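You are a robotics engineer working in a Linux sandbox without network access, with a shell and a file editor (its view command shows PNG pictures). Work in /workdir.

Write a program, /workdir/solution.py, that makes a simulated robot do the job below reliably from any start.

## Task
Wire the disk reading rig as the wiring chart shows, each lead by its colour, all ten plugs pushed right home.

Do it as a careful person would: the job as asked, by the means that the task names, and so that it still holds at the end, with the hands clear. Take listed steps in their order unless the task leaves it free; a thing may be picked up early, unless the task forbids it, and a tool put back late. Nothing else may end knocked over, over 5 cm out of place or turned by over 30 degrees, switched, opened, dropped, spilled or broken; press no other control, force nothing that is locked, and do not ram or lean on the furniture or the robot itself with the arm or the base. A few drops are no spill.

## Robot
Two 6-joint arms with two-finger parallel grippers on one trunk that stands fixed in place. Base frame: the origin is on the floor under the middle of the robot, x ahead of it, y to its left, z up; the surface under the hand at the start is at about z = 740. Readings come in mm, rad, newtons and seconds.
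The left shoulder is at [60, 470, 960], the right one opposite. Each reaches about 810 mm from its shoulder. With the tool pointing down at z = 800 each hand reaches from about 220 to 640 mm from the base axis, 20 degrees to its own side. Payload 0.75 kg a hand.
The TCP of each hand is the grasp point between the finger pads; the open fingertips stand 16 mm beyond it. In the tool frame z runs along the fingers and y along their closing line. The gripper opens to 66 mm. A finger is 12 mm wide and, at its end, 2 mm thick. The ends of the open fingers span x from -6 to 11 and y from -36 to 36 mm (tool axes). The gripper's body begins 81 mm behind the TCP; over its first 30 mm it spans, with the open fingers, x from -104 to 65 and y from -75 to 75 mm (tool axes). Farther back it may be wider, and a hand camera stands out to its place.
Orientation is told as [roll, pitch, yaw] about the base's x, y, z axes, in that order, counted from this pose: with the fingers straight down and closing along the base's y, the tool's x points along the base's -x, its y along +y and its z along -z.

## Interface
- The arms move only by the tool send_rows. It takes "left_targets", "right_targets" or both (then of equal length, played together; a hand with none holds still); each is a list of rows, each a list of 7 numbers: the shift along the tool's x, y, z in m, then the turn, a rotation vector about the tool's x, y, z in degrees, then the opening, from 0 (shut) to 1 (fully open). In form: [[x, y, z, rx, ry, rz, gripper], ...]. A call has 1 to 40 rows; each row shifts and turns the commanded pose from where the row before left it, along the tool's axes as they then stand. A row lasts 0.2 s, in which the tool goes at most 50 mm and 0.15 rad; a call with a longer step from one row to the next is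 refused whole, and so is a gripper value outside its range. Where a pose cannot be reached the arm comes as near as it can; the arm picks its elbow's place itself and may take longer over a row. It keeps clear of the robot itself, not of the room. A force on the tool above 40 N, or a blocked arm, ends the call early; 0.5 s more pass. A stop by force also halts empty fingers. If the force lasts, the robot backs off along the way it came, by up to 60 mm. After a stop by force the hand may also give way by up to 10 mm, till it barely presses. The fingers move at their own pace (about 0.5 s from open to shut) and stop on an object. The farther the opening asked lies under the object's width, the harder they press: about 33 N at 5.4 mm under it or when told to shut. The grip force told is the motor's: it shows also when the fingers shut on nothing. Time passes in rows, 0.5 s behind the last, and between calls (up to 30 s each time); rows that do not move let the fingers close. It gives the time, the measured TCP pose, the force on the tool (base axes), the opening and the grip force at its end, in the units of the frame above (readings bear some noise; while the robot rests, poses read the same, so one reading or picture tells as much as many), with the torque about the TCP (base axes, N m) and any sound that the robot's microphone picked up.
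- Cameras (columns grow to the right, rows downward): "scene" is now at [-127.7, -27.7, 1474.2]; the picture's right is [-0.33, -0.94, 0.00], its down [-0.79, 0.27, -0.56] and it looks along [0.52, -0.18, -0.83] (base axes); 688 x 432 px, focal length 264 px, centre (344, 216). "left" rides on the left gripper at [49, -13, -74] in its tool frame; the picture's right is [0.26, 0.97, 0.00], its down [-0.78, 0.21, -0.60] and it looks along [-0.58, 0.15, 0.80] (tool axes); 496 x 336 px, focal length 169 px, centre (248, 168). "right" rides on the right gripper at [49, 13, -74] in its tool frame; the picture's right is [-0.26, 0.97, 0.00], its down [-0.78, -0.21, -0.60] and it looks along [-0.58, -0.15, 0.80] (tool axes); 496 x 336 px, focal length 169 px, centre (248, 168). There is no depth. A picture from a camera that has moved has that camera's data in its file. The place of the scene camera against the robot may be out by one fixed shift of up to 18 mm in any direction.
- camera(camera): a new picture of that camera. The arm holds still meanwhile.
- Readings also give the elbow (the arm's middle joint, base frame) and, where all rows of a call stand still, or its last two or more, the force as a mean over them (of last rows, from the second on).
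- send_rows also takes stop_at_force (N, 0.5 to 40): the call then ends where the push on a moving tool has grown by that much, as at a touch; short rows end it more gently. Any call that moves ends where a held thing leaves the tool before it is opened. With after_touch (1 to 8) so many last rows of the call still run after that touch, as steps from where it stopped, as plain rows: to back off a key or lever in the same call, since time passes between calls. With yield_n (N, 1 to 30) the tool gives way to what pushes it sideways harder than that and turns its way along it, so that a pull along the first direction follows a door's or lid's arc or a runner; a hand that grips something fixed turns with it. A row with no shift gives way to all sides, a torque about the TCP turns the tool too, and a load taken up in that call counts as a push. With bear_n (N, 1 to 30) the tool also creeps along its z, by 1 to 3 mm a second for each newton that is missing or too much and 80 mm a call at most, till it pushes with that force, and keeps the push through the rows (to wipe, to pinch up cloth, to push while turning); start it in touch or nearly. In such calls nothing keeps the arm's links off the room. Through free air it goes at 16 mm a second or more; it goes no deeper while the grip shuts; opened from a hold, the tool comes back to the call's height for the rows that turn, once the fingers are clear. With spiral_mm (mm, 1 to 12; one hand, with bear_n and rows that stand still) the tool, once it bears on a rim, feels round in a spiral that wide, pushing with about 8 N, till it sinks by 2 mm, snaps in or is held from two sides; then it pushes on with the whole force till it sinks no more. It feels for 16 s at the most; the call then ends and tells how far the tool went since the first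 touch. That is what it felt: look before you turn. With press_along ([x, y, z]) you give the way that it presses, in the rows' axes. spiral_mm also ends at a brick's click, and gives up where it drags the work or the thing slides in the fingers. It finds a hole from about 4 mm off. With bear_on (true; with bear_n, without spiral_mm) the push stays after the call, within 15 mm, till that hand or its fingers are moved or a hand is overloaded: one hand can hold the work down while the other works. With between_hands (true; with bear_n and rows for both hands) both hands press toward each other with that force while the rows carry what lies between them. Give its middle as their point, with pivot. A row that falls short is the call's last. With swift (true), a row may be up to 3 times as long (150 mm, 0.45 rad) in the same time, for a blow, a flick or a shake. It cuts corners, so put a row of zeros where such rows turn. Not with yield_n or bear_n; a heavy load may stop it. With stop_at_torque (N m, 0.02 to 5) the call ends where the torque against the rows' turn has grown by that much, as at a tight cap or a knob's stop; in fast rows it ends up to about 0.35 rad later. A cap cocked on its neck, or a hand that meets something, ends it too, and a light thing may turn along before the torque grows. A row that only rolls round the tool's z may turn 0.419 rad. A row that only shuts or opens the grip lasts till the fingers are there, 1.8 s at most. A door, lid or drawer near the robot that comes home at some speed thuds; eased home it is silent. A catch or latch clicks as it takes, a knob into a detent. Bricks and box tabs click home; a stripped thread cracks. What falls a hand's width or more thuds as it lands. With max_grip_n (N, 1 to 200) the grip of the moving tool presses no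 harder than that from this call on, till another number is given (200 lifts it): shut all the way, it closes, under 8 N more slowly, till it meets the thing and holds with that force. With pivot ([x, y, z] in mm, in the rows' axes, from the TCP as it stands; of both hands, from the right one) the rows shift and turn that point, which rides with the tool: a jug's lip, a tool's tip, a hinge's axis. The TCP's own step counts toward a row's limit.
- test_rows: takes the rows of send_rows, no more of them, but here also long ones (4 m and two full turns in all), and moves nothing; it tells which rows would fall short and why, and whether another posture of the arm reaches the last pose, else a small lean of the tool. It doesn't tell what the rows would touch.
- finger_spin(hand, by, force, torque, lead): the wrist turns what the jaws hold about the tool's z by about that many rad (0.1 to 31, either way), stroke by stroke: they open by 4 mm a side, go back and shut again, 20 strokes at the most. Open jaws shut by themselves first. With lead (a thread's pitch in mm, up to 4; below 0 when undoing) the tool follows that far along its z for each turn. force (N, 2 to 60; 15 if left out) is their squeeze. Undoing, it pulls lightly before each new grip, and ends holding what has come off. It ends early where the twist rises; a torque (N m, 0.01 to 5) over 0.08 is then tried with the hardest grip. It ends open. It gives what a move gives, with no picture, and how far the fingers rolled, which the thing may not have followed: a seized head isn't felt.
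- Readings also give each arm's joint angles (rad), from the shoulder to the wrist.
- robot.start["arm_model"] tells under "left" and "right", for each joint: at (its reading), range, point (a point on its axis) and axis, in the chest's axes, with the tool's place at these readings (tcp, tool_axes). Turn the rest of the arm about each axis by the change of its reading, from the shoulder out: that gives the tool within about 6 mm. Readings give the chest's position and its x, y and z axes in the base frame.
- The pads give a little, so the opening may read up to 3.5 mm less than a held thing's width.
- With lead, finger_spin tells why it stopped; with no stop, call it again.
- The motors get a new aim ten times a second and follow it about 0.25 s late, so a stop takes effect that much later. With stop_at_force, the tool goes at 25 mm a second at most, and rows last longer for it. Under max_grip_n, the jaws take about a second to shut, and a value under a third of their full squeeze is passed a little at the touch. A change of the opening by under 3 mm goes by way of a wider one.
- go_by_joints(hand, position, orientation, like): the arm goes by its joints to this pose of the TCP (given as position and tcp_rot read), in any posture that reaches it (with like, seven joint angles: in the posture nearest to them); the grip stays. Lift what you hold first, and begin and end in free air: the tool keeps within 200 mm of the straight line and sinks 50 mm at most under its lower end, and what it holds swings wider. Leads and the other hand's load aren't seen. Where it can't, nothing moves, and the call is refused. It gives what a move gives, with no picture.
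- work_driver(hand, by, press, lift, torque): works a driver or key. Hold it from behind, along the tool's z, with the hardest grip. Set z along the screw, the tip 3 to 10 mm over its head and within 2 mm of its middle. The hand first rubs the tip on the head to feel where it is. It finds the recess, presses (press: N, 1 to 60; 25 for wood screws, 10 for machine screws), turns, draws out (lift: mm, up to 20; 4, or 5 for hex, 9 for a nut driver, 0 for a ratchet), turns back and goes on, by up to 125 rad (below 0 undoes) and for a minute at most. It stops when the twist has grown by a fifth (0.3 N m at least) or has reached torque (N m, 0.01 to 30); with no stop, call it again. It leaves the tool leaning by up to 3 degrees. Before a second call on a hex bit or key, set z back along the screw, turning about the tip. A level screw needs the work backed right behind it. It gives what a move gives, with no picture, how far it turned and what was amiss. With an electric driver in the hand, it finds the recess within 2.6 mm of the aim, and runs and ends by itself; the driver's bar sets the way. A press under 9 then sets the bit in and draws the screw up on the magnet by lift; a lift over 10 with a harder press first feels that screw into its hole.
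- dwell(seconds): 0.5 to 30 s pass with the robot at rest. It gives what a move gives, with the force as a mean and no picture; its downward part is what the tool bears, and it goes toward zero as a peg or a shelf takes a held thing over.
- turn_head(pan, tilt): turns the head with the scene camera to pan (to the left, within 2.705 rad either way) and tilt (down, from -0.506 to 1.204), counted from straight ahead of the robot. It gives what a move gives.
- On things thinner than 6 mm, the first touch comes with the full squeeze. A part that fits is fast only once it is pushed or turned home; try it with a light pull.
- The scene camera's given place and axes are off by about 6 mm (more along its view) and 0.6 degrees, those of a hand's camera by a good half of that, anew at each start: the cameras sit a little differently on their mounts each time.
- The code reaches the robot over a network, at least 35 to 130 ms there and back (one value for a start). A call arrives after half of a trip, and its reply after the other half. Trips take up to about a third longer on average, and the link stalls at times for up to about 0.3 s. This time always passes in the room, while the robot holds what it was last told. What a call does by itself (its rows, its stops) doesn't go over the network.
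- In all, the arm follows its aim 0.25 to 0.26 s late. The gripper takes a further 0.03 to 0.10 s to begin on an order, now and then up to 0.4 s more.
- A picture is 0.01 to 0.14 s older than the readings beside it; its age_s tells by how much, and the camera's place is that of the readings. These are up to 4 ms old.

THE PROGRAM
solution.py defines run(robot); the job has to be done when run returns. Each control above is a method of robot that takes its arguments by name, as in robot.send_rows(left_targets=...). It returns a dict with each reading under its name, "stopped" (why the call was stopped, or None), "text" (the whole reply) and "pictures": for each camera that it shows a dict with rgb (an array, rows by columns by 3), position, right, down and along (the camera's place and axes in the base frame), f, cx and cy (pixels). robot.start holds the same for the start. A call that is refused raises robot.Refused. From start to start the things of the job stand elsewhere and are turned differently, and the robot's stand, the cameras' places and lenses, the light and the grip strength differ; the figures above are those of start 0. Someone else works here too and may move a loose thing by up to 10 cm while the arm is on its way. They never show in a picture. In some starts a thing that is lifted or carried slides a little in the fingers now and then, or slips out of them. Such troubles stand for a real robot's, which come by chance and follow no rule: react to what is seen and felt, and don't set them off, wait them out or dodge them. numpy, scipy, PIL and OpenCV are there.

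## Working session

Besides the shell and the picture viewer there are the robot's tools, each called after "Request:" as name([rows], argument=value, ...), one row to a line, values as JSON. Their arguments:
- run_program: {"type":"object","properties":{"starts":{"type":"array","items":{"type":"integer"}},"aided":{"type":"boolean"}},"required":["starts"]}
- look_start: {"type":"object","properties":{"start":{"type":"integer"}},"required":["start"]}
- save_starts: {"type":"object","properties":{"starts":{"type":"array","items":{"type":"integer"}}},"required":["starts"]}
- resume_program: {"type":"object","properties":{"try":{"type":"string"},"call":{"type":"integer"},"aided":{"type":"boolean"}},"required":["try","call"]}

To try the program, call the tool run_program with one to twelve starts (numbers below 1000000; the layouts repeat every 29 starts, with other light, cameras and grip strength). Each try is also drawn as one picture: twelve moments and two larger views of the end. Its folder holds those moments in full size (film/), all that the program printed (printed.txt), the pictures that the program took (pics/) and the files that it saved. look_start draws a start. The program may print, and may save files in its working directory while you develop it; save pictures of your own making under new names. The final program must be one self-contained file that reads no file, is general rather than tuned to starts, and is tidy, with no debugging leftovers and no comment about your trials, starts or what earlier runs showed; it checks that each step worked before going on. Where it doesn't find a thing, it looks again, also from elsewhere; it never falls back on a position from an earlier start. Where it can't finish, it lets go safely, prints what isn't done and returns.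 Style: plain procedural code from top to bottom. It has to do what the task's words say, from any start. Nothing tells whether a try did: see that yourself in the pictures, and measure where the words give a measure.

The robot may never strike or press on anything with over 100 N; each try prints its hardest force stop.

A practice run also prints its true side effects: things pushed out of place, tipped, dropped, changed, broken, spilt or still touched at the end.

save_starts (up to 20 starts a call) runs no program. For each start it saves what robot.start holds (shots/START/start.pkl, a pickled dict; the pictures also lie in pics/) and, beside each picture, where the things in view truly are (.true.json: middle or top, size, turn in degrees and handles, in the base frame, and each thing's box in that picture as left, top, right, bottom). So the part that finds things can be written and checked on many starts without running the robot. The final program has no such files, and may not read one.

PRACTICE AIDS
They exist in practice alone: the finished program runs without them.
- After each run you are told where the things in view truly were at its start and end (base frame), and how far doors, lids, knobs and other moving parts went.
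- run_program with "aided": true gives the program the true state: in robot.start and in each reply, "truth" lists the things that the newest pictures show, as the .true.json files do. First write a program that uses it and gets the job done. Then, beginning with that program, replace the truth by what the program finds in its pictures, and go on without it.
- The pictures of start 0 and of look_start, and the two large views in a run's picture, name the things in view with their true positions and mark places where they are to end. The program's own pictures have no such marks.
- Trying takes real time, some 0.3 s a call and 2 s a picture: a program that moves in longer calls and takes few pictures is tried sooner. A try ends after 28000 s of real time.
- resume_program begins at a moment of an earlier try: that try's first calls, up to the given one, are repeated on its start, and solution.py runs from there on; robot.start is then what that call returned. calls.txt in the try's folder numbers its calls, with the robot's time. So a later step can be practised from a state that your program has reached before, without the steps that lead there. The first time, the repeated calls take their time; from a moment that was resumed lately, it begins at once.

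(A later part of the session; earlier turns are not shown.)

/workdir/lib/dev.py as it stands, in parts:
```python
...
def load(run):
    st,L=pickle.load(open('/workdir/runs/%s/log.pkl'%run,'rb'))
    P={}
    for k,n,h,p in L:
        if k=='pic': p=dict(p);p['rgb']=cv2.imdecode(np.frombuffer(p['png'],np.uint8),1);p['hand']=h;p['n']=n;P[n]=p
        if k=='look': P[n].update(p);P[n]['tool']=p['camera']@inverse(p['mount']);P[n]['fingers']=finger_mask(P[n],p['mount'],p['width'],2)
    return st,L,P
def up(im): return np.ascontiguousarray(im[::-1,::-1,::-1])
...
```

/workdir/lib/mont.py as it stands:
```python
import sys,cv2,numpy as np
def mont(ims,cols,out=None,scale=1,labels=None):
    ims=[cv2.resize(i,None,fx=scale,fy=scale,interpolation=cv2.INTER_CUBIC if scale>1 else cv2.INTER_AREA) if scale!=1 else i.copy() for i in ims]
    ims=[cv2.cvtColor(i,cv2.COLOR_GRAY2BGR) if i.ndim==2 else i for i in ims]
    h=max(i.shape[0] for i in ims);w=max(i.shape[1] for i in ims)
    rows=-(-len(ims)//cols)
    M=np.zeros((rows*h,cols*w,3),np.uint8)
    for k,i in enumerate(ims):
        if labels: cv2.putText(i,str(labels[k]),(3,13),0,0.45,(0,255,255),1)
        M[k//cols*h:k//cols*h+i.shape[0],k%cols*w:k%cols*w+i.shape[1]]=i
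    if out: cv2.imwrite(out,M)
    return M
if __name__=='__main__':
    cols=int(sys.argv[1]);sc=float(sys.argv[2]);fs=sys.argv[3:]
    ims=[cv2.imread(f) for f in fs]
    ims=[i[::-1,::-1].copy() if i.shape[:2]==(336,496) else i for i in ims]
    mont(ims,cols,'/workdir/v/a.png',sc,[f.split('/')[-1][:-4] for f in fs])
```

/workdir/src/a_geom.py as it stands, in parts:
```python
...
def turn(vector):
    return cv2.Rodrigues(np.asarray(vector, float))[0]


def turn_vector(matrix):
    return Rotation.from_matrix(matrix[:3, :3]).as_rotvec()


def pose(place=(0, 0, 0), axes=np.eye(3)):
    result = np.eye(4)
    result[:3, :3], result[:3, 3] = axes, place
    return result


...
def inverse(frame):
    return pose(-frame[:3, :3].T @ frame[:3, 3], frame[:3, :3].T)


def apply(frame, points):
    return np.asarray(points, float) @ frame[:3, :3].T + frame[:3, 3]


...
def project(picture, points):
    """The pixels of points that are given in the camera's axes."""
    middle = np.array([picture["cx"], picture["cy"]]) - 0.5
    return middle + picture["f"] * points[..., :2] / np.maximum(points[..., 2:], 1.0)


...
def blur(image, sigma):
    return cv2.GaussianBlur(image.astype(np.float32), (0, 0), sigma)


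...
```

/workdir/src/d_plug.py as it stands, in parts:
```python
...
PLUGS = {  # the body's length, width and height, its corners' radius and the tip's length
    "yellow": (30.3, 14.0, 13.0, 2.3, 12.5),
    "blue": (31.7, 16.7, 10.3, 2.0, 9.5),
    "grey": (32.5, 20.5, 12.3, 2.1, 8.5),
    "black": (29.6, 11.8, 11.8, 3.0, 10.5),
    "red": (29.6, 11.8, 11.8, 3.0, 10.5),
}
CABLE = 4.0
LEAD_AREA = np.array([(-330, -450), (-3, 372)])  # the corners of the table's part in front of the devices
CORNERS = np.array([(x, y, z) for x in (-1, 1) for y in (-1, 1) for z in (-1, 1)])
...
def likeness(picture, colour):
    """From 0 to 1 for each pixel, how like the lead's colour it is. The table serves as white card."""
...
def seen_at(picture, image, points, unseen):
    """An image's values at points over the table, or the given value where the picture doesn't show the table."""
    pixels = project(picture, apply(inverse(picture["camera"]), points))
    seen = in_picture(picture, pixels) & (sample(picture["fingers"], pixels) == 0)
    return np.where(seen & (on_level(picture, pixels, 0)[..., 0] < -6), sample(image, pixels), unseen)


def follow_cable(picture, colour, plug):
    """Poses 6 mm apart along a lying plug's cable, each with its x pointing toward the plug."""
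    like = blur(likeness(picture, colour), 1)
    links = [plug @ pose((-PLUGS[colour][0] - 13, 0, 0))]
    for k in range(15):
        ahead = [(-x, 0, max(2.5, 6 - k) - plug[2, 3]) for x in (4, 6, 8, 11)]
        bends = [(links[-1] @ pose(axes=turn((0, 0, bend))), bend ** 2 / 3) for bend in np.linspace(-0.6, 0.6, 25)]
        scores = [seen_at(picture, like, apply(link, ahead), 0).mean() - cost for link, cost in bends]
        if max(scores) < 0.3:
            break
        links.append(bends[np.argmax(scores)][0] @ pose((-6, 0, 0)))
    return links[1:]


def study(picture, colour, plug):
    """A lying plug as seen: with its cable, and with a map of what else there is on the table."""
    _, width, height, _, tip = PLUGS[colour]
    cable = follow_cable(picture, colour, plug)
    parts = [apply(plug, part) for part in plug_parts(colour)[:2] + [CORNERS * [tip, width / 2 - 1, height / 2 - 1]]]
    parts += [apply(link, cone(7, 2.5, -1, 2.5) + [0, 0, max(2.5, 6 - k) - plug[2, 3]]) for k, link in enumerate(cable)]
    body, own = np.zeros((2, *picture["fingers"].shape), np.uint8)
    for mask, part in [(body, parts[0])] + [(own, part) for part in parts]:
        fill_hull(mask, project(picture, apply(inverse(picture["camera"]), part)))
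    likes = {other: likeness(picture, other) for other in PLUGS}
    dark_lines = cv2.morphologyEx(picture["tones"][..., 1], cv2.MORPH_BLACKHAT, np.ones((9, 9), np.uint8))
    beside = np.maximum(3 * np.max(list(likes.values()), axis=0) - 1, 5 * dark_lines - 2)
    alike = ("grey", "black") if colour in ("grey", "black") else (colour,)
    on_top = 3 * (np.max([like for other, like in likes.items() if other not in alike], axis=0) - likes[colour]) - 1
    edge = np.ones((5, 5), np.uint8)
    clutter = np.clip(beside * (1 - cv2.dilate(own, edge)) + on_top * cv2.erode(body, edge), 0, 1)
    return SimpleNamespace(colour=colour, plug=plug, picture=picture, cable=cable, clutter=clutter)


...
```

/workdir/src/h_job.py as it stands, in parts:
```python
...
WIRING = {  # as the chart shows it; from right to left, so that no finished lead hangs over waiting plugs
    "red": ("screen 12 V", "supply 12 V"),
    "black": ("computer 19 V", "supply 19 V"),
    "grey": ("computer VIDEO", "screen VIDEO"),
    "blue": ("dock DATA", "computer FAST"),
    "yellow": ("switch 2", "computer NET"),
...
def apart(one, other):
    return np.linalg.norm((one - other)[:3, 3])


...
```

Request:
run_program(starts=[29,14,36,47,15,17,12,3,4,9], aided=true)

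```text
start 29: the program ran to its end; ended at 70 s after 45 calls; force stops 0; side effects: none; picture: runs/017_start29/film.png
truly, at the start (base frame, mm): yellow network lead middle [325.0, 156.0, 743.0]; yellow network plug middle [409.0, 222.0, 746.0], turned -66.0 degrees; yellow network plug middle [430.0, 175.0, 746.0], turned -65.0 degrees; blue data lead middle [266.0, 102.0, 744.0]; blue data plug middle [371.0, 109.0, 745.0], turned -99.0 degrees; blue data plug middle [362.0, 57.0, 745.0], turned -101.0 degrees; grey video lead middle [353.0, -65.0, 746.0]; grey video plug middle [432.0, 6.0, 746.0], turned -62.0 degrees; grey video plug middle [457.0, -39.0, 746.0], turned -62.0 degrees; black power lead middle [299.0, -75.0, 743.0]; black power plug middle [401.0, -101.0, 746.0], turned -119.0 degrees; black power plug middle [376.0, -147.0, 746.0], turned -119.0 degrees; red power lead middle [290.0, -202.0, 743.0]; red power plug middle [388.0, -241.0, 746.0], turned -126.0 degrees; red power plug middle [357.0, -283.0, 746.0], turned -126.0 degrees
truly, at the end (base frame, mm): yellow network lead middle [325.0, 156.0, 743.0]; yellow network plug middle [409.0, 222.0, 746.0], turned -66.0 degrees; yellow network plug middle [430.0, 175.0, 746.0], turned -65.0 degrees; blue data lead middle [266.0, 102.0, 744.0]; blue data plug middle [371.0, 109.0, 745.0], turned -99.0 degrees; blue data plug middle [362.0, 57.0, 745.0], turned -101.0 degrees; grey video lead middle [353.0, -65.0, 746.0]; grey video plug middle [432.0, 6.0, 746.0], turned -62.0 degrees; grey video plug middle [457.0, -39.0, 746.0], turned -62.0 degrees; black power lead middle [299.0, -75.0, 743.0]; black power plug middle [401.0, -101.0, 746.0], turned -119.0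 degrees; black power plug middle [376.0, -147.0, 746.0], turned -119.0 degrees; red power lead middle [290.0, -202.0, 743.0]; red power plug middle [388.0, -241.0, 746.0], turned -126.0 degrees; red power plug middle [357.0, -283.0, 746.0], turned -126.0 degrees

start 14: the program ran to its end; ended at 78 s after 46 calls; force stops 0; side effects: none; picture: runs/017_start14/film.png
truly, at the start (base frame, mm): yellow network lead middle [309.0, 260.0, 744.0]; yellow network plug middle [395.0, 323.0, 746.0], turned -66.0 degrees; yellow network plug middle [417.0, 274.0, 747.0], turned -69.0 degrees; blue data lead middle [388.0, 209.0, 743.0]; blue data plug middle [486.0, 246.0, 745.0], turned -84.0 degrees; blue data plug middle [492.0, 194.0, 745.0], turned -84.0 degrees; grey video lead middle [374.0, 53.0, 743.0]; grey video plug middle [450.0, 125.0, 746.0], turned -66.0 degrees; grey video plug middle [475.0, 78.0, 746.0], turned -58.0 degrees; black power lead middle [391.0, 42.0, 744.0]; black power plug middle [490.0, 9.0, 746.0], turned -124.0 degrees; black power plug middle [460.0, -41.0, 746.0], turned -127.0 degrees; red power lead middle [367.0, -176.0, 743.0]; red power plug middle [462.0, -130.0, 746.0], turned -78.0 degrees; red power plug middle [472.0, -180.0, 746.0], turned -78.0 degrees
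truly, at the end (base frame, mm): yellow network lead middle [309.0, 260.0, 744.0]; yellow network plug middle [395.0, 323.0, 746.0], turned -66.0 degrees; yellow network plug middle [417.0, 274.0, 747.0], turned -69.0 degrees; blue data lead middle [388.0, 209.0, 743.0]; blue data plug middle [486.0, 246.0, 745.0], turned -84.0 degrees; blue data plug middle [492.0, 194.0, 745.0], turned -84.0 degrees; grey video lead middle [374.0, 53.0, 743.0]; grey video plug middle [450.0, 125.0, 746.0], turned -66.0 degrees; grey video plug middle [475.0, 78.0, 746.0], turned -58.0 degrees; black power lead middle [391.0, 42.0, 744.0]; black power plug middle [490.0, 9.0, 746.0], turned -124.0 degrees; black power plug middle [460.0, -41.0, 746.0], turned -127.0 degrees; red power lead middle [367.0, -176.0, 743.0]; red power plug middle [462.0, -130.0, 746.0], turned -78.0 degrees; red power plug middle [472.0, -180.0, 746.0], turned -78.0 degrees; pink t-shirt middle [427.0, -606.0, 768.0], its own corners (two of the hem, then the upper outer ends) [[364.0, -588.0, 742.0], [393.0, -675.0, 742.0], [423.0, -702.0, 741.0], [383.0, -524.0, 741.0]], the middle of its top edge [527.0, -627.0, 742.0], 20% lying open

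start 36: the program ran to its end; ended at 69 s after 41 calls; force stops 0; side effects: none; picture: runs/017_start36/film.png
truly, at the start (base frame, mm): yellow network lead middle [350.0, 179.0, 744.0]; yellow network plug middle [459.0, 210.0, 746.0], turned -87.0 degrees; yellow network plug middle [449.0, 153.0, 747.0], turned -88.0 degrees; blue data lead middle [363.0, 98.0, 744.0]; blue data plug middle [461.0, 111.0, 745.0], turned -99.0 degrees; blue data plug middle [466.0, 62.0, 745.0], turned -98.0 degrees; grey video lead middle [363.0, -94.0, 743.0]; grey video plug middle [435.0, -18.0, 746.0], turned -58.0 degrees; grey video plug middle [463.0, -62.0, 746.0], turned -58.0 degrees; black power lead middle [354.0, -192.0, 744.0]; black power plug middle [455.0, -157.0, 746.0], turned -84.0 degrees; black power plug middle [457.0, -208.0, 746.0], turned -86.0 degrees; red power lead middle [383.0, -264.0, 743.0]; red power plug middle [489.0, -256.0, 746.0], turned -99.0 degrees; red power plug middle [479.0, -307.0, 746.0], turned -100.0 degrees
truly, at the end (base frame, mm): yellow network lead middle [350.0, 179.0, 744.0]; yellow network plug middle [459.0, 210.0, 746.0], turned -87.0 degrees; yellow network plug middle [449.0, 153.0, 747.0], turned -88.0 degrees; blue data lead middle [363.0, 98.0, 744.0]; blue data plug middle [461.0, 111.0, 745.0], turned -99.0 degrees; blue data plug middle [466.0, 62.0, 745.0], turned -98.0 degrees; grey video lead middle [363.0, -94.0, 743.0]; grey video plug middle [435.0, -18.0, 746.0], turned -58.0 degrees; grey video plug middle [463.0, -62.0, 746.0], turned -58.0 degrees; black power lead middle [354.0, -192.0, 744.0]; black power plug middle [455.0, -157.0, 746.0], turned -84.0 degrees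; black power plug middle [457.0, -208.0, 746.0], turned -86.0 degrees; red power lead middle [383.0, -264.0, 743.0]; red power plug middle [489.0, -256.0, 746.0], turned -99.0 degrees; red power plug middle [479.0, -307.0, 746.0], turned -100.0 degrees

start 47: the program ran to its end; ended at 74 s after 43 calls; force stops 0; side effects: none; picture: runs/017_start47/film.png
truly, at the start (base frame, mm): yellow network lead middle [372.0, 306.0, 743.0]; yellow network plug middle [478.0, 322.0, 746.0], turned -95.0 degrees; yellow network plug middle [473.0, 270.0, 746.0], turned -95.0 degrees; blue data lead middle [373.0, 145.0, 744.0]; blue data plug middle [466.0, 201.0, 745.0], turned -74.0 degrees; blue data plug middle [473.0, 150.0, 745.0], turned -72.0 degrees; grey video lead middle [385.0, 118.0, 743.0]; grey video plug middle [489.0, 99.0, 746.0], turned -114.0 degrees; grey video plug middle [467.0, 52.0, 746.0], turned -115.0 degrees; black power lead middle [349.0, -38.0, 745.0]; black power plug middle [436.0, 2.0, 746.0], turned -89.0 degrees; black power plug middle [437.0, -50.0, 746.0], turned -89.0 degrees; red power lead middle [273.0, -109.0, 740.0]; red power plug middle [368.0, -64.0, 746.0], turned -79.0 degrees; red power plug middle [378.0, -115.0, 746.0], turned -79.0 degrees
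truly, at the end (base frame, mm): yellow network lead middle [372.0, 306.0, 743.0]; yellow network plug middle [478.0, 322.0, 746.0], turned -95.0 degrees; yellow network plug middle [473.0, 270.0, 746.0], turned -95.0 degrees; blue data lead middle [373.0, 145.0, 744.0]; blue data plug middle [466.0, 201.0, 745.0], turned -74.0 degrees; blue data plug middle [473.0, 150.0, 745.0], turned -72.0 degrees; grey video lead middle [385.0, 118.0, 743.0]; grey video plug middle [489.0, 99.0, 746.0], turned -114.0 degrees; grey video plug middle [467.0, 52.0, 746.0], turned -115.0 degrees; black power lead middle [349.0, -38.0, 745.0]; black power plug middle [436.0, 2.0, 746.0], turned -89.0 degrees; black power plug middle [437.0, -50.0, 746.0], turned -89.0 degrees; red power lead middle [273.0, -109.0, 740.0]; red power plug middle [368.0, -64.0, 746.0], turned -79.0 degrees; red power plug middle [378.0, -115.0, 746.0], turned -79.0 degrees; pink t-shirt middle [427.0, -606.0, 768.0], its own corners (two of the hem, then the upper outer ends) [[364.0, -588.0, 742.0], [393.0, -675.0, 742.0], [423.0, -702.0, 741.0], [383.0, -524.0, 741.0]], the middle of its top edge [527.0, -627.0, 742.0], 20% lying open

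start 15: the program ran to its end; ended at 67 s after 39 calls; force stops 0; side effects: none; picture: runs/017_start15/film.png
truly, at the start (base frame, mm): yellow network lead middle [299.0, 206.0, 744.0]; yellow network plug middle [401.0, 246.0, 746.0], turned -83.0 degrees; yellow network plug middle [403.0, 196.0, 747.0], turned -80.0 degrees; blue data lead middle [326.0, 136.0, 744.0]; blue data plug middle [429.0, 157.0, 745.0], turned -93.0 degrees; blue data plug middle [427.0, 105.0, 745.0], turned -94.0 degrees; grey video lead middle [299.0, -43.0, 743.0]; grey video plug middle [384.0, 18.0, 746.0], turned -69.0 degrees; grey video plug middle [403.0, -30.0, 746.0], turned -69.0 degrees; black power lead middle [343.0, -84.0, 744.0]; black power plug middle [448.0, -72.0, 746.0], turned -98.0 degrees; black power plug middle [441.0, -124.0, 746.0], turned -98.0 degrees; red power lead middle [329.0, -297.0, 743.0]; red power plug middle [417.0, -239.0, 746.0], turned -71.0 degrees; red power plug middle [434.0, -288.0, 746.0], turned -71.0 degrees
truly, at the end (base frame, mm): yellow network lead middle [299.0, 206.0, 744.0]; yellow network plug middle [401.0, 246.0, 746.0], turned -83.0 degrees; yellow network plug middle [403.0, 196.0, 747.0], turned -80.0 degrees; blue data lead middle [326.0, 136.0, 744.0]; blue data plug middle [429.0, 157.0, 745.0], turned -93.0 degrees; blue data plug middle [427.0, 105.0, 745.0], turned -94.0 degrees; grey video lead middle [299.0, -43.0, 743.0]; grey video plug middle [384.0, 18.0, 746.0], turned -69.0 degrees; grey video plug middle [403.0, -30.0, 746.0], turned -69.0 degrees; black power lead middle [343.0, -84.0, 744.0]; black power plug middle [448.0, -72.0, 746.0], turned -98.0 degrees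; black power plug middle [441.0, -124.0, 746.0], turned -98.0 degrees; red power lead middle [329.0, -297.0, 743.0]; red power plug middle [417.0, -239.0, 746.0], turned -71.0 degrees; red power plug middle [434.0, -288.0, 746.0], turned -71.0 degrees

start 17: the program ran to its end; ended at 72 s after 43 calls; force stops 0; side effects: none; picture: runs/017_start17/film.png
truly, at the start (base frame, mm): yellow network lead middle [324.0, 220.0, 743.0]; yellow network plug middle [431.0, 219.0, 746.0], turned -105.0 degrees; yellow network plug middle [418.0, 169.0, 746.0], turned -105.0 degrees; blue data lead middle [303.0, 38.0, 743.0]; blue data plug middle [380.0, 106.0, 745.0], turned -65.0 degrees; blue data plug middle [408.0, 60.0, 745.0], turned -64.0 degrees; grey video lead middle [302.0, 5.0, 745.0]; grey video plug middle [410.0, 8.0, 746.0], turned -102.0 degrees; grey video plug middle [394.0, -41.0, 746.0], turned -103.0 degrees; black power lead middle [352.0, -152.0, 743.0]; black power plug middle [457.0, -144.0, 746.0], turned -100.0 degrees; black power plug middle [448.0, -195.0, 746.0], turned -100.0 degrees; red power lead middle [350.0, -300.0, 743.0]; red power plug middle [455.0, -291.0, 746.0], turned -99.0 degrees; red power plug middle [447.0, -342.0, 746.0], turned -99.0 degrees; wiring chart middle [746.0, -55.0, 906.0], turned -87.0 degrees
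truly, at the end (base frame, mm): yellow network lead middle [324.0, 220.0, 743.0]; yellow network plug middle [431.0, 219.0, 746.0], turned -105.0 degrees; yellow network plug middle [418.0, 169.0, 746.0], turned -105.0 degrees; blue data lead middle [303.0, 38.0, 743.0]; blue data plug middle [380.0, 106.0, 745.0], turned -65.0 degrees; blue data plug middle [408.0, 60.0, 745.0], turned -64.0 degrees; grey video lead middle [302.0, 5.0, 745.0]; grey video plug middle [410.0, 8.0, 746.0], turned -102.0 degrees; grey video plug middle [394.0, -41.0, 746.0], turned -103.0 degrees; black power lead middle [352.0, -152.0, 743.0]; black power plug middle [457.0, -144.0, 746.0], turned -100.0 degrees; black power plug middle [448.0, -195.0, 746.0], turned -100.0 degrees; red power lead middle [350.0, -300.0, 743.0]; red power plug middle [455.0, -291.0, 746.0], turned -99.0 degrees; red power plug middle [447.0, -342.0, 746.0], turned -99.0 degrees

start 12: the program ran to its end; ended at 85 s after 51 calls; force stops 0; side effects: none; picture: runs/017_start12/film.png
truly, at the start (base frame, mm): yellow network lead middle [322.0, 352.0, 743.0]; yellow network plug middle [425.0, 324.0, 746.0], turned -119.0 degrees; yellow network plug middle [400.0, 279.0, 746.0], turned -119.0 degrees; blue data lead middle [321.0, 95.0, 743.0]; blue data plug middle [406.0, 157.0, 745.0], turned -68.0 degrees; blue data plug middle [425.0, 109.0, 745.0], turned -70.0 degrees; grey video lead middle [321.0, 35.0, 745.0]; grey video plug middle [423.0, 54.0, 746.0], turned -96.0 degrees; grey video plug middle [421.0, 2.0, 746.0], turned -93.0 degrees; black power lead middle [346.0, -105.0, 743.0]; black power plug middle [438.0, -54.0, 746.0], turned -76.0 degrees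; black power plug middle [451.0, -105.0, 746.0], turned -75.0 degrees; red power lead middle [285.0, -154.0, 744.0]; red power plug middle [390.0, -164.0, 746.0], turned -110.0 degrees; red power plug middle [373.0, -213.0, 746.0], turned -110.0 degrees
truly, at the end (base frame, mm): yellow network lead middle [322.0, 352.0, 743.0]; yellow network plug middle [425.0, 324.0, 746.0], turned -119.0 degrees; yellow network plug middle [400.0, 279.0, 746.0], turned -119.0 degrees; blue data lead middle [321.0, 95.0, 743.0]; blue data plug middle [406.0, 157.0, 745.0], turned -68.0 degrees; blue data plug middle [425.0, 109.0, 745.0], turned -70.0 degrees; grey video lead middle [321.0, 35.0, 745.0]; grey video plug middle [423.0, 54.0, 746.0], turned -96.0 degrees; grey video plug middle [421.0, 2.0, 746.0], turned -93.0 degrees; black power lead middle [346.0, -105.0, 743.0]; black power plug middle [438.0, -54.0, 746.0], turned -76.0 degrees; black power plug middle [451.0, -105.0, 746.0], turned -75.0 degrees; red power lead middle [285.0, -154.0, 744.0]; red power plug middle [390.0, -164.0, 746.0], turned -110.0 degrees; red power plug middle [373.0, -213.0, 746.0], turned -110.0 degrees; pink t-shirt middle [377.0, -656.0, 768.0], its own corners (two of the hem, then the upper outer ends) [[314.0, -638.0, 742.0], [343.0, -725.0, 742.0], [373.0, -752.0, 741.0], [333.0, -574.0, 741.0]], the middle of its top edge [477.0, -677.0, 742.0], 20% lying open

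start 3: the program ran to its end; ended at 82 s after 48 calls; force stops 0; side effects: none; picture: runs/017_start3/film.png
truly, at the start (base frame, mm): yellow network lead middle [255.0, 249.0, 744.0]; yellow network plug middle [354.0, 293.0, 746.0], turned -80.0 degrees; yellow network plug middle [360.0, 239.0, 747.0], turned -81.0 degrees; blue data lead middle [300.0, 186.0, 743.0]; blue data plug middle [405.0, 185.0, 745.0], turned -106.0 degrees; blue data plug middle [392.0, 134.0, 745.0], turned -105.0 degrees; grey video lead middle [351.0, 89.0, 743.0]; grey video plug middle [456.0, 105.0, 746.0], turned -99.0 degrees; grey video plug middle [448.0, 53.0, 746.0], turned -99.0 degrees; black power lead middle [336.0, -24.0, 743.0]; black power plug middle [442.0, -23.0, 746.0], turned -103.0 degrees; black power plug middle [430.0, -73.0, 746.0], turned -103.0 degrees; red power lead middle [254.0, -166.0, 742.0]; red power plug middle [359.0, -156.0, 746.0], turned -99.0 degrees; red power plug middle [351.0, -207.0, 746.0], turned -99.0 degrees
truly, at the end (base frame, mm): yellow network lead middle [255.0, 249.0, 744.0]; yellow network plug middle [354.0, 293.0, 746.0], turned -80.0 degrees; yellow network plug middle [360.0, 239.0, 747.0], turned -81.0 degrees; blue data lead middle [300.0, 186.0, 743.0]; blue data plug middle [405.0, 185.0, 745.0], turned -106.0 degrees; blue data plug middle [392.0, 134.0, 745.0], turned -105.0 degrees; grey video lead middle [351.0, 89.0, 743.0]; grey video plug middle [456.0, 105.0, 746.0], turned -99.0 degrees; grey video plug middle [448.0, 53.0, 746.0], turned -99.0 degrees; black power lead middle [336.0, -24.0, 743.0]; black power plug middle [442.0, -23.0, 746.0], turned -103.0 degrees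; black power plug middle [430.0, -73.0, 746.0], turned -103.0 degrees; red power lead middle [254.0, -166.0, 742.0]; red power plug middle [359.0, -156.0, 746.0], turned -99.0 degrees; red power plug middle [351.0, -207.0, 746.0], turned -99.0 degrees; pink t-shirt middle [377.0, -656.0, 768.0], its own corners (two of the hem, then the upper outer ends) [[314.0, -638.0, 742.0], [343.0, -725.0, 742.0], [373.0, -752.0, 741.0], [333.0, -574.0, 741.0]], the middle of its top edge [477.0, -677.0, 742.0], 20% lying open

start 4: the program ran to its end; ended at 71 s after 39 calls; force stops 0; side effects: none; picture: runs/017_start4/film.png
truly, at the start (base frame, mm): yellow network lead middle [287.0, 131.0, 743.0]; yellow network plug middle [393.0, 142.0, 746.0], turned -98.0 degrees; yellow network plug middle [386.0, 90.0, 746.0], turned -98.0 degrees; blue data lead middle [352.0, -36.0, 743.0]; blue data plug middle [429.0, 34.0, 745.0], turned -60.0 degrees; blue data plug middle [454.0, -11.0, 745.0], turned -60.0 degrees; grey video lead middle [291.0, -135.0, 743.0]; grey video plug middle [385.0, -88.0, 746.0], turned -77.0 degrees; grey video plug middle [397.0, -138.0, 746.0], turned -77.0 degrees; black power lead middle [305.0, -268.0, 743.0]; black power plug middle [408.0, -245.0, 746.0], turned -92.0 degrees; black power plug middle [407.0, -297.0, 746.0], turned -92.0 degrees; red power lead middle [292.0, -391.0, 743.0]; red power plug middle [387.0, -346.0, 746.0], turned -79.0 degrees; red power plug middle [397.0, -397.0, 746.0], turned -79.0 degrees; wiring chart middle [717.0, -129.0, 906.0], turned -91.0 degrees
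truly, at the end (base frame, mm): yellow network lead middle [287.0, 131.0, 743.0]; yellow network plug middle [393.0, 142.0, 746.0], turned -98.0 degrees; yellow network plug middle [386.0, 90.0, 746.0], turned -98.0 degrees; blue data lead middle [352.0, -36.0, 743.0]; blue data plug middle [429.0, 34.0, 745.0], turned -60.0 degrees; blue data plug middle [454.0, -11.0, 745.0], turned -60.0 degrees; grey video lead middle [291.0, -135.0, 743.0]; grey video plug middle [385.0, -88.0, 746.0], turned -77.0 degrees; grey video plug middle [397.0, -138.0, 746.0], turned -77.0 degrees; black power lead middle [305.0, -268.0, 743.0]; black power plug middle [408.0, -245.0, 746.0], turned -92.0 degrees; black power plug middle [407.0, -297.0, 746.0], turned -92.0 degrees; red power lead middle [292.0, -391.0, 743.0]; red power plug middle [387.0, -346.0, 746.0], turned -79.0 degrees; red power plug middle [397.0, -397.0, 746.0], turned -79.0 degrees; wiring chart middle [717.0, -129.0, 906.0], turned -91.0 degrees

start 9: the program ran to its end; ended at 76 s after 46 calls; force stops 0; side effects: none; picture: runs/017_start9/film.png
truly, at the start (base frame, mm): yellow network lead middle [262.0, 276.0, 743.0]; yellow network plug middle [365.0, 306.0, 746.0], turned -88.0 degrees; yellow network plug middle [367.0, 254.0, 746.0], turned -88.0 degrees; blue data lead middle [276.0, 129.0, 743.0]; blue data plug middle [375.0, 164.0, 745.0], turned -85.0 degrees; blue data plug middle [380.0, 112.0, 745.0], turned -85.0 degrees; grey video lead middle [355.0, 128.0, 747.0]; grey video plug middle [461.0, 112.0, 746.0], turned -113.0 degrees; grey video plug middle [440.0, 64.0, 746.0], turned -113.0 degrees; black power lead middle [355.0, -4.0, 743.0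]; black power plug middle [457.0, 24.0, 746.0], turned -89.0 degrees; black power plug middle [458.0, -28.0, 746.0], turned -89.0 degrees; red power lead middle [346.0, -245.0, 743.0]; red power plug middle [451.0, -245.0, 746.0], turned -104.0 degrees; red power plug middle [438.0, -295.0, 746.0], turned -104.0 degrees
truly, at the end (base frame, mm): yellow network lead middle [262.0, 276.0, 743.0]; yellow network plug middle [365.0, 306.0, 746.0], turned -88.0 degrees; yellow network plug middle [367.0, 254.0, 746.0], turned -88.0 degrees; blue data lead middle [276.0, 129.0, 743.0]; blue data plug middle [375.0, 164.0, 745.0], turned -85.0 degrees; blue data plug middle [380.0, 112.0, 745.0], turned -85.0 degrees; grey video lead middle [355.0, 128.0, 747.0]; grey video plug middle [461.0, 112.0, 746.0], turned -113.0 degrees; grey video plug middle [440.0, 64.0, 746.0], turned -113.0 degrees; black power lead middle [355.0, -4.0, 743.0]; black power plug middle [457.0, 24.0, 746.0], turned -89.0 degrees; black power plug middle [458.0, -28.0, 746.0], turned -89.0 degrees; red power lead middle [346.0, -245.0, 743.0]; red power plug middle [451.0, -245.0, 746.0], turned -104.0 degrees; red power plug middle [438.0, -295.0, 746.0], turned -104.0 degrees; pink t-shirt middle [377.0, -656.0, 768.0], its own corners (two of the hem, then the upper outer ends) [[314.0, -638.0, 742.0], [343.0, -725.0, 742.0], [373.0, -752.0, 741.0], [333.0, -574.0, 741.0]], the middle of its top edge [477.0, -677.0, 742.0], 20% lying open
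```

```bash
cd /workdir && grep -h overview runs/017_*/trace.txt | awk '{print $(NF-1),$NF}' | sort | uniq -c | tr '\n' ';'; grep -h -A1 overview runs/017_*/trace.txt | grep -c UNLOC; grep -E 'grip red.*width 1[23]' runs/01[156]*/trace.txt | cut -c1-130; cat > s2.py <<'E'
exec(open('lib/dev.py').read())
ims=[];lab=[]
for run,c in [(29,'black'),(14,'black'),(36,'blue'),(47,'red'),(15,'black'),(17,'grey'),(9,'grey'),(14,'blue')]:
    st,L,P=load('017_start%d'%run)
    n=[e[1] for e in L if e[0]=='ov' and e[2]==c][0]
    ims.append(up(P[n]['rgb']));lab.append('%d %s'%(run,c))
st,L,P=load('016_start47');ims.append(up(P[65]['rgb']));lab.append('47 held')
mont(ims,3,'v/a.png',1,lab)
E
python3 s2.py
```

```text
     49 0 0;      1 16 0;0
runs/011_start18/trace.txt:[59 86s] grip red FAILED width 13.00 (1.00, 0.73) q [1.8 0.6 0.3]
runs/011_start18/trace.txt:[79 119s] grip red FAILED width 12.80 (1.00, 0.84) q [1.8 0.7 0.4]
runs/011_start18/trace.txt:[115 175s] grip red FAILED width 12.70 (1.00, 0.89) q [1.7 0.7 0.5]
runs/016_start47/trace.txt:[60 90s] grip red [-0.7 0. -0.2 0. 0.3 0. ] width 12.50 (1.00, 0.85) q [1.8 0.6 0.3]
```

View /workdir/v/a.png

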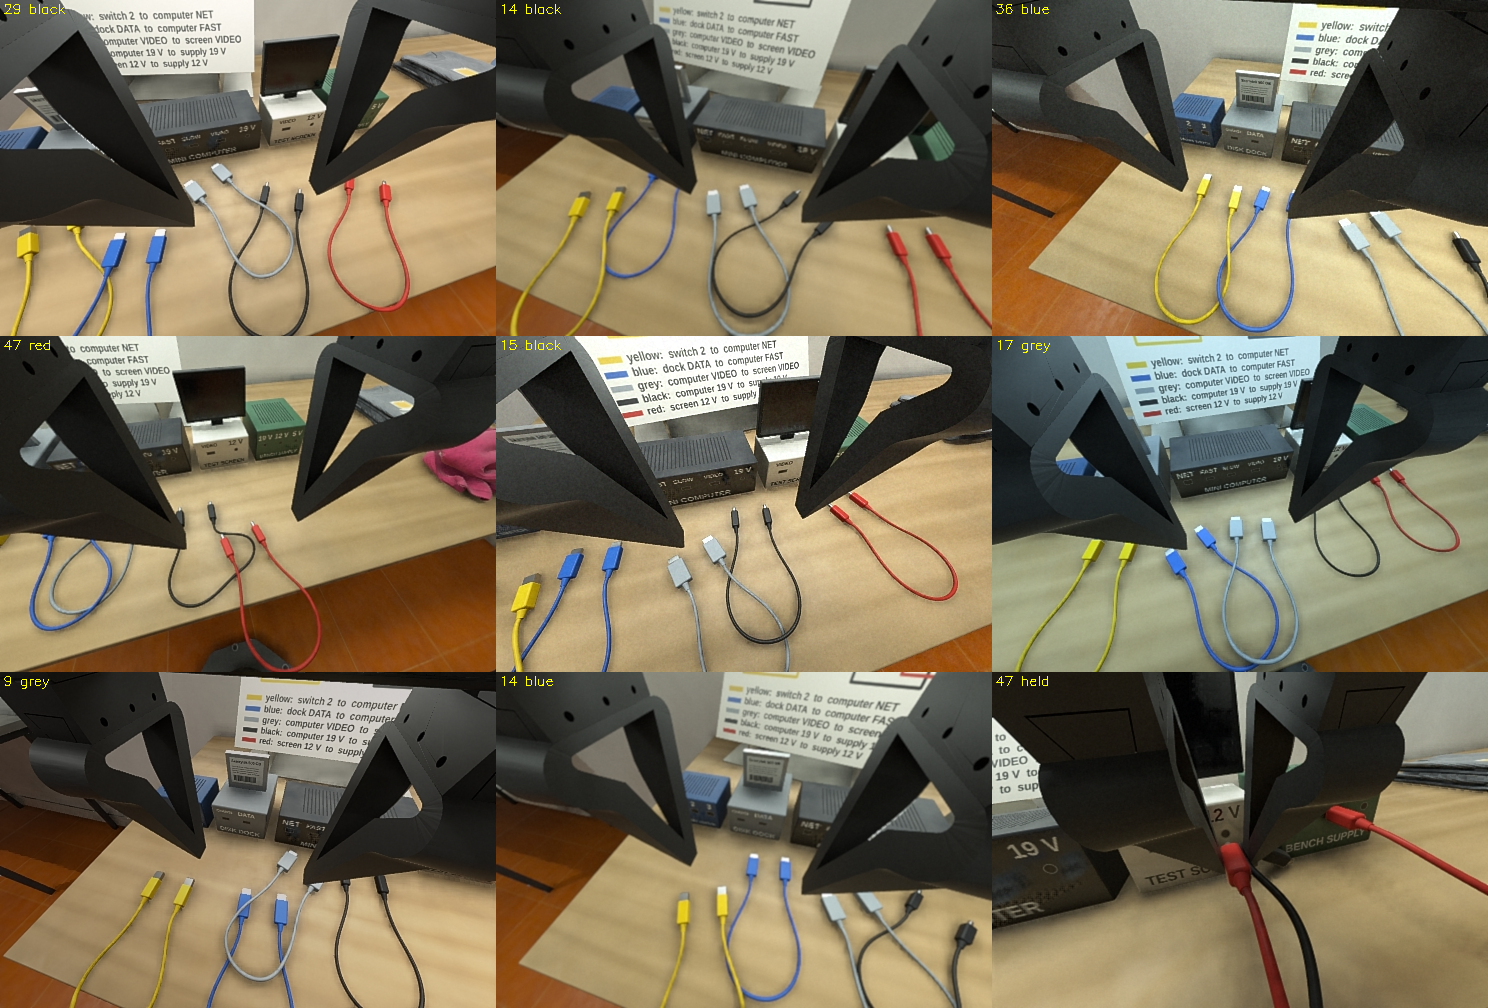

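```bash
cd /workdir && sed -n 1,115p src/a_geom.py | grep -A6 -E '^(import|from|def (sample|blur|pose|apply|project|in_picture|turn|unit|peak_offsets))' | grep -v '^--' | grep -v '^$' | head -75; cat lib/ed.py; cat t2.py
```

```text
from collections import Counter
from types import SimpleNamespace
import cv2
import numpy as np
from scipy.spatial.transform import Rotation
TABLE_Z = 740.0
HANDS = ("left", "right")
SIDE = {"left": 1, "right": -1}
def turn(vector):
    return cv2.Rodrigues(np.asarray(vector, float))[0]
def turn_vector(matrix):
    return Rotation.from_matrix(matrix[:3, :3]).as_rotvec()
def pose(place=(0, 0, 0), axes=np.eye(3)):
    result = np.eye(4)
    result[:3, :3], result[:3, 3] = axes, place
    return result
def nudge(six):
def apply(frame, points):
    return np.asarray(points, float) @ frame[:3, :3].T + frame[:3, 3]
def unit(vectors):
    return vectors / (np.linalg.norm(vectors, axis=-1, keepdims=True) + 1e-9)
def given_camera(picture):
    axes = np.array([picture["right"], picture["down"], picture["along"]]).T
    return pose(picture["position"], Rotation.from_matrix(axes).as_matrix())
def project(picture, points):
    """The pixels of points that are given in the camera's axes."""
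    middle = np.array([picture["cx"], picture["cy"]]) - 0.5
    return middle + picture["f"] * points[..., :2] / np.maximum(points[..., 2:], 1.0)
def sample(image, pixels):
    """An image's values at pixels of any array shape."""
    flat = np.clip(pixels, -9, 9999).reshape(-1, 2).astype(np.float32)
    grid = np.pad(flat, ((0, -len(flat) % 256 + 256), (0, 0))).reshape(-1, 256, 2)
    values = cv2.remap(image, grid, None, cv2.INTER_LINEAR, borderMode=cv2.BORDER_REPLICATE)
    return values.reshape(-1, *image.shape[2:])[:len(flat)].reshape(pixels.shape[:-1] + image.shape[2:])
def blur(image, sigma):
    return cv2.GaussianBlur(image.astype(np.float32), (0, 0), sigma)
def grey(picture):
    return picture["rgb"].astype(np.float32) @ np.float32([0.4, 0.4, 0.2])
def in_picture(picture, pixels, margin=2):
    size = np.array(picture["rgb"].shape[1::-1])
    return np.all((pixels > margin) & (pixels < size - 1 - margin), axis=-1)
def fill_hull(mask, pixels):
    hull = cv2.convexHull(np.round(np.clip(pixels, -2000, 2500) * 8).astype(np.int32))
def peak_offsets(scores, steps):
    """Where each row of scores peaks, between the steps, and how high."""
    rows = np.arange(len(scores))
    best = scores[:, 1:-1].argmax(1) + 1
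    low, top, high = scores[rows, best - 1], scores[rows, best], scores[rows, best + 1]
    part = np.clip(0.5 * (high - low) / np.maximum(2 * top - low - high, 1e-6), -1, 1)
    return steps[best] + part * (steps[1] - steps[0]), top
def sub(path, old, new, n=1):
    path='/workdir/'+path
    s=open(path).read()
    assert s.count(old)==n, (path, old, s.count(old))
    open(path,'w').write(s.replace(old,new))
J='src/h_job.py'
exec(open('lib/dev.py').read())
np.set_printoptions(precision=0)
LAY=pickle.load(open('lay.pkl','rb'))
_h=lambda h:'%d/%d'%(round(np.degrees(np.arccos(min(1,-h[2,2])))),round(np.linalg.norm(apply(h,(0,0,16))[:2])))
pic=load('009_start1')[2][16];pic['fingers'][:]=1
def mk(c,T): return SimpleNamespace(colour=c,plug=T,picture=pic,cable=[T@pose((-PLUGS[c][0]-19-6*k,0,0)) for k in range(8)],clutter=np.zeros(pic['fingers'].shape,np.float32))
for s in map(int,sys.argv[1:]):
    st=pickle.load(open('shots/%d/start.pkl'%s,'rb'));rb=SimpleNamespace(start=st)
    job=SimpleNamespace(arms=[new_arm(rb,n) for n in HANDS],filled=set())
    for a in job.arms: a.rig=pose((-8,0,0))@LAY[s][0]
    loose=[(c,pose((8,0,0))@T) for c,T in LAY[s][1]];o=[];t0=time.time()
    for c in WIRING:
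        for k in range(5):
            so=[x for x in WIRING[c] if x not in job.filled]
            if not so: break
            pl=[mk(c,T) for T in sorted([T for cc,T in loose if cc==c],key=lambda T:-T[1,3])];oth=loose+plugged(job.filled)
            pairs=[(x,k) for x,k in zip(pl*2,so) if lead_over_mate(x,oth,SOCKETS[k][0])>28]
            r=choose_grip(job,pairs,oth,False)
            if r is None:
                x,k=pairs[0]
                t=time.time();m=choose_move(job,x,[k],oth,False)
                o.append('MOVE(%s %s>%s %.0fs)'%(c,six(x.plug)[[0,1,5]],m and (m[0].name[0],_h(m[1]),str(six(m[3])[[0,1,5]])),time.time()-t))
                if m is None: break
                loose=[(cc,m[3] if T is x.plug else T) for cc,T in loose]
            else:
                x,so,a,h,op=r;T0=x.plug
                o.append(('%s%s:%.0f+%.0f'%(a.name[0].upper(),_h(h).replace('/15',''),strain_on_table(a,T0@h),strain_at_socket(a,so,h))).replace(':0+0',''))
                job.filled.add(so);loose=[(cc,T) for cc,T in loose if T is not T0]
                for cc,T in loose:
                    if cc!=c and (crowding(T@hold_at(body_spot(cc,15),24),PLUGS[cc][1]+8,plug_points(plugged([so])))>4 or room_around(cc,T,plug_points(plugged([so])))<6): 
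                        job.filled.discard(so);m=choose_move(job,mk(cc,T),WIRING[cc],loose+plugged(job.filled|{so}),False);job.filled.add(so)
                        o.append('SHUT(%s %s>%s)'%(cc,six(T)[[0,1,5]],m and (m[0].name[0],_h(m[1]),str(six(m[3])[[0,1,5]]))))
                        if m: loose=[(c2,m[3] if T2 is T else T2) for c2,T2 in loose]
    print(s,' '.join(o),'%.0fs'%(time.time()-t0),flush=True)
```

```bash
cd /workdir && python3 - <<'E'
exec(open('lib/ed.py').read())
s=open('src/d_plug.py').read()
a=s.index('def follow_cable');b=s.index('def study')
s=s[:a]+'''def thin_lines(picture, colour):
    like = blur(likeness(picture, colour), 0.9)
    return cv2.morphologyEx(like, cv2.MORPH_TOPHAT, np.ones((17, 17), np.uint8))


def follow_cable(picture, colour, plug):
    """Poses 6 mm apart along a lying plug's cable, their x toward the plug, and how plainly each one shows.

    Many smooth courses are followed at once, so that the best one bridges places where the cable is hidden.
    """
    lines, bends = thin_lines(picture, colour), np.linspace(-0.5, 0.5, 21)
    starts = apply(plug, [(-PLUGS[colour][0] - 13, y, 0) for y in range(-3, 4)])
    courses = np.c_[starts, np.full(7, turn_vector(plug)[2]), np.ones(7)][:, None]
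    scores = -np.linspace(-0.6, 0.6, 7) ** 2
    for k in range(LINKS):
        x, y, _, heading, _ = courses[:, -1].T[..., None]
        heading = heading + bends
        ends = np.stack([x - 6 * np.cos(heading), y - 6 * np.sin(heading), 0 * heading + max(2.5, 6 - k)], -1)
        plain = seen_at(picture, lines, np.array([ends, (ends + courses[:, -1:, :3]) / 2]), 0.15).mean(0)
        totals = (scores[:, None] + plain - 4 * bends ** 2).ravel()
        steps = np.dstack([ends, heading, plain]).reshape(-1, 5)
        order = np.argsort(-totals)[:4000]
        cells = np.round(steps[order][:, [0, 1, 3]] / [1.5, 1.5, 0.12]) @ [1e6, 1e3, 1]
        kept = order[np.sort(np.unique(cells, return_index=True)[1])[:500]]
        courses, scores = np.concatenate([courses[kept // len(bends)], steps[kept, None]], axis=1), totals[kept]
    return [pose(step[:3], turn((0, 0, step[3]))) for step in courses[0, 1:]], courses[0, 1:, 4]


'''+s[b:]
s=s.replace('CABLE = 4.0\n','CABLE, LINKS = 4.0, 60  # a cable\'s thickness, and its length in steps of 6 mm\n')
open('src/d_plug.py','w').write(s)
E
cat > s3.py <<'E'
exec(open('lib/dev.py').read())
ims=[];lab=[]
COL=dict(red=(255,255,0),black=(0,255,0),grey=(255,0,255),blue=(0,255,255),yellow=(0,0,255))
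order=list(WIRING)
for run,c in [(29,'black'),(14,'black'),(36,'blue'),(47,'red'),(9,'grey'),(14,'blue')]:
    st,L,P=load('017_start%d'%run)
    e=[e for e in L if e[0]=='ov' and e[2]==c][0];p=P[e[1]]
    im=cv2.resize(p['rgb'],None,fx=2,fy=2,interpolation=cv2.INTER_CUBIC)
    done=[]
    for cc,T in e[3][1]:
        if any(apart(T,D)<11 for D in done) or cc not in order[order.index(c):order.index(c)+2]: continue
        done.append(T);t=time.time()
        links,pl=follow_cable(p,cc,T)
        mates=[M for c2,M in e[3][1] if c2==cc and apart(M,T)>20]
        if mates:
            d=[np.linalg.norm(l[:2,3]-apply(mates[0],(-PLUGS[cc][0]-13,0,0))[:2]) for l in links]
            print(run,cc,np.argmin(d),'%.1f'%min(d),'%.2fs'%(time.time()-t),''.join('%d'%min(9,v*10) for v in pl))
        for l in links:
            q=project(p,apply(inverse(p['camera']),l[:3,3]));cv2.circle(im,tuple(map(int,(q+.5)*2)),1,COL[cc],-1)
    ims.append(up(im)[270:,220:720]);lab.append('%d %s'%(run,c))
mont(ims,3,'v/a.png',1,lab)
E
python3 s3.py
```

```text
29 black 51 0.4 0.20s 222222222241433334345567411111487765544333333333332148999994
29 black 51 0.9 0.19s 123333333333344567787111113765544433333333222222222252777772
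29 grey 52 1.6 0.17s 888888999999888888999999999999999999999999999988999999999999
29 grey 52 1.7 0.16s 999998999999999999999999999999999988888899999988888899999999
14 black 52 0.9 0.20s 000010210000001113456786445567888876655676642112211015999983
14 black 52 0.8 0.19s 111121113667655657788876554458876432100000001301100003898887
14 grey 51 2.7 0.17s 999999999999999999999865479999999998799898999899999999999999
14 grey 52 2.8 0.17s 999999999999999789999999996457999999999999999999999999877777
36 blue 51 1.9 0.19s 000000000000221223344667788888776644221000000000000111111111
36 blue 51 0.8 0.18s 000000000000112345677788888776543332212100000000000038999982
36 yellow 51 2.4 0.17s 333322343345555556776788999999999980166666421232211225975442
36 yellow 51 2.3 0.17s 211223211466666019999999999888767765555544333323333348999883
47 red 50 2.4 0.19s 577554567433339999998675555555554444444554444344443389999950
47 red 50 2.5 0.17s 344444444455444444555555555576899999833335755555775489999950
9 grey 51 1.2 0.20s 788888889999998887788899999999999999999998889988888899998111
9 grey 51 0.5 0.17s 888889998889999999999999999999888778899999988888778889999999
14 blue 0 53.1 0.19s 000000000000000000002011111111111111111111111111111111111111
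14 blue 0 53.2 0.19s 000000000000000012345666666500000111111111111111111111111111
14 yellow 0 52.0 0.18s 565445556671111111111111111111111111111111111111111111111111
14 yellow 0 51.2 0.18s 444233233447811111111111111111111111111111111111111111111111
```

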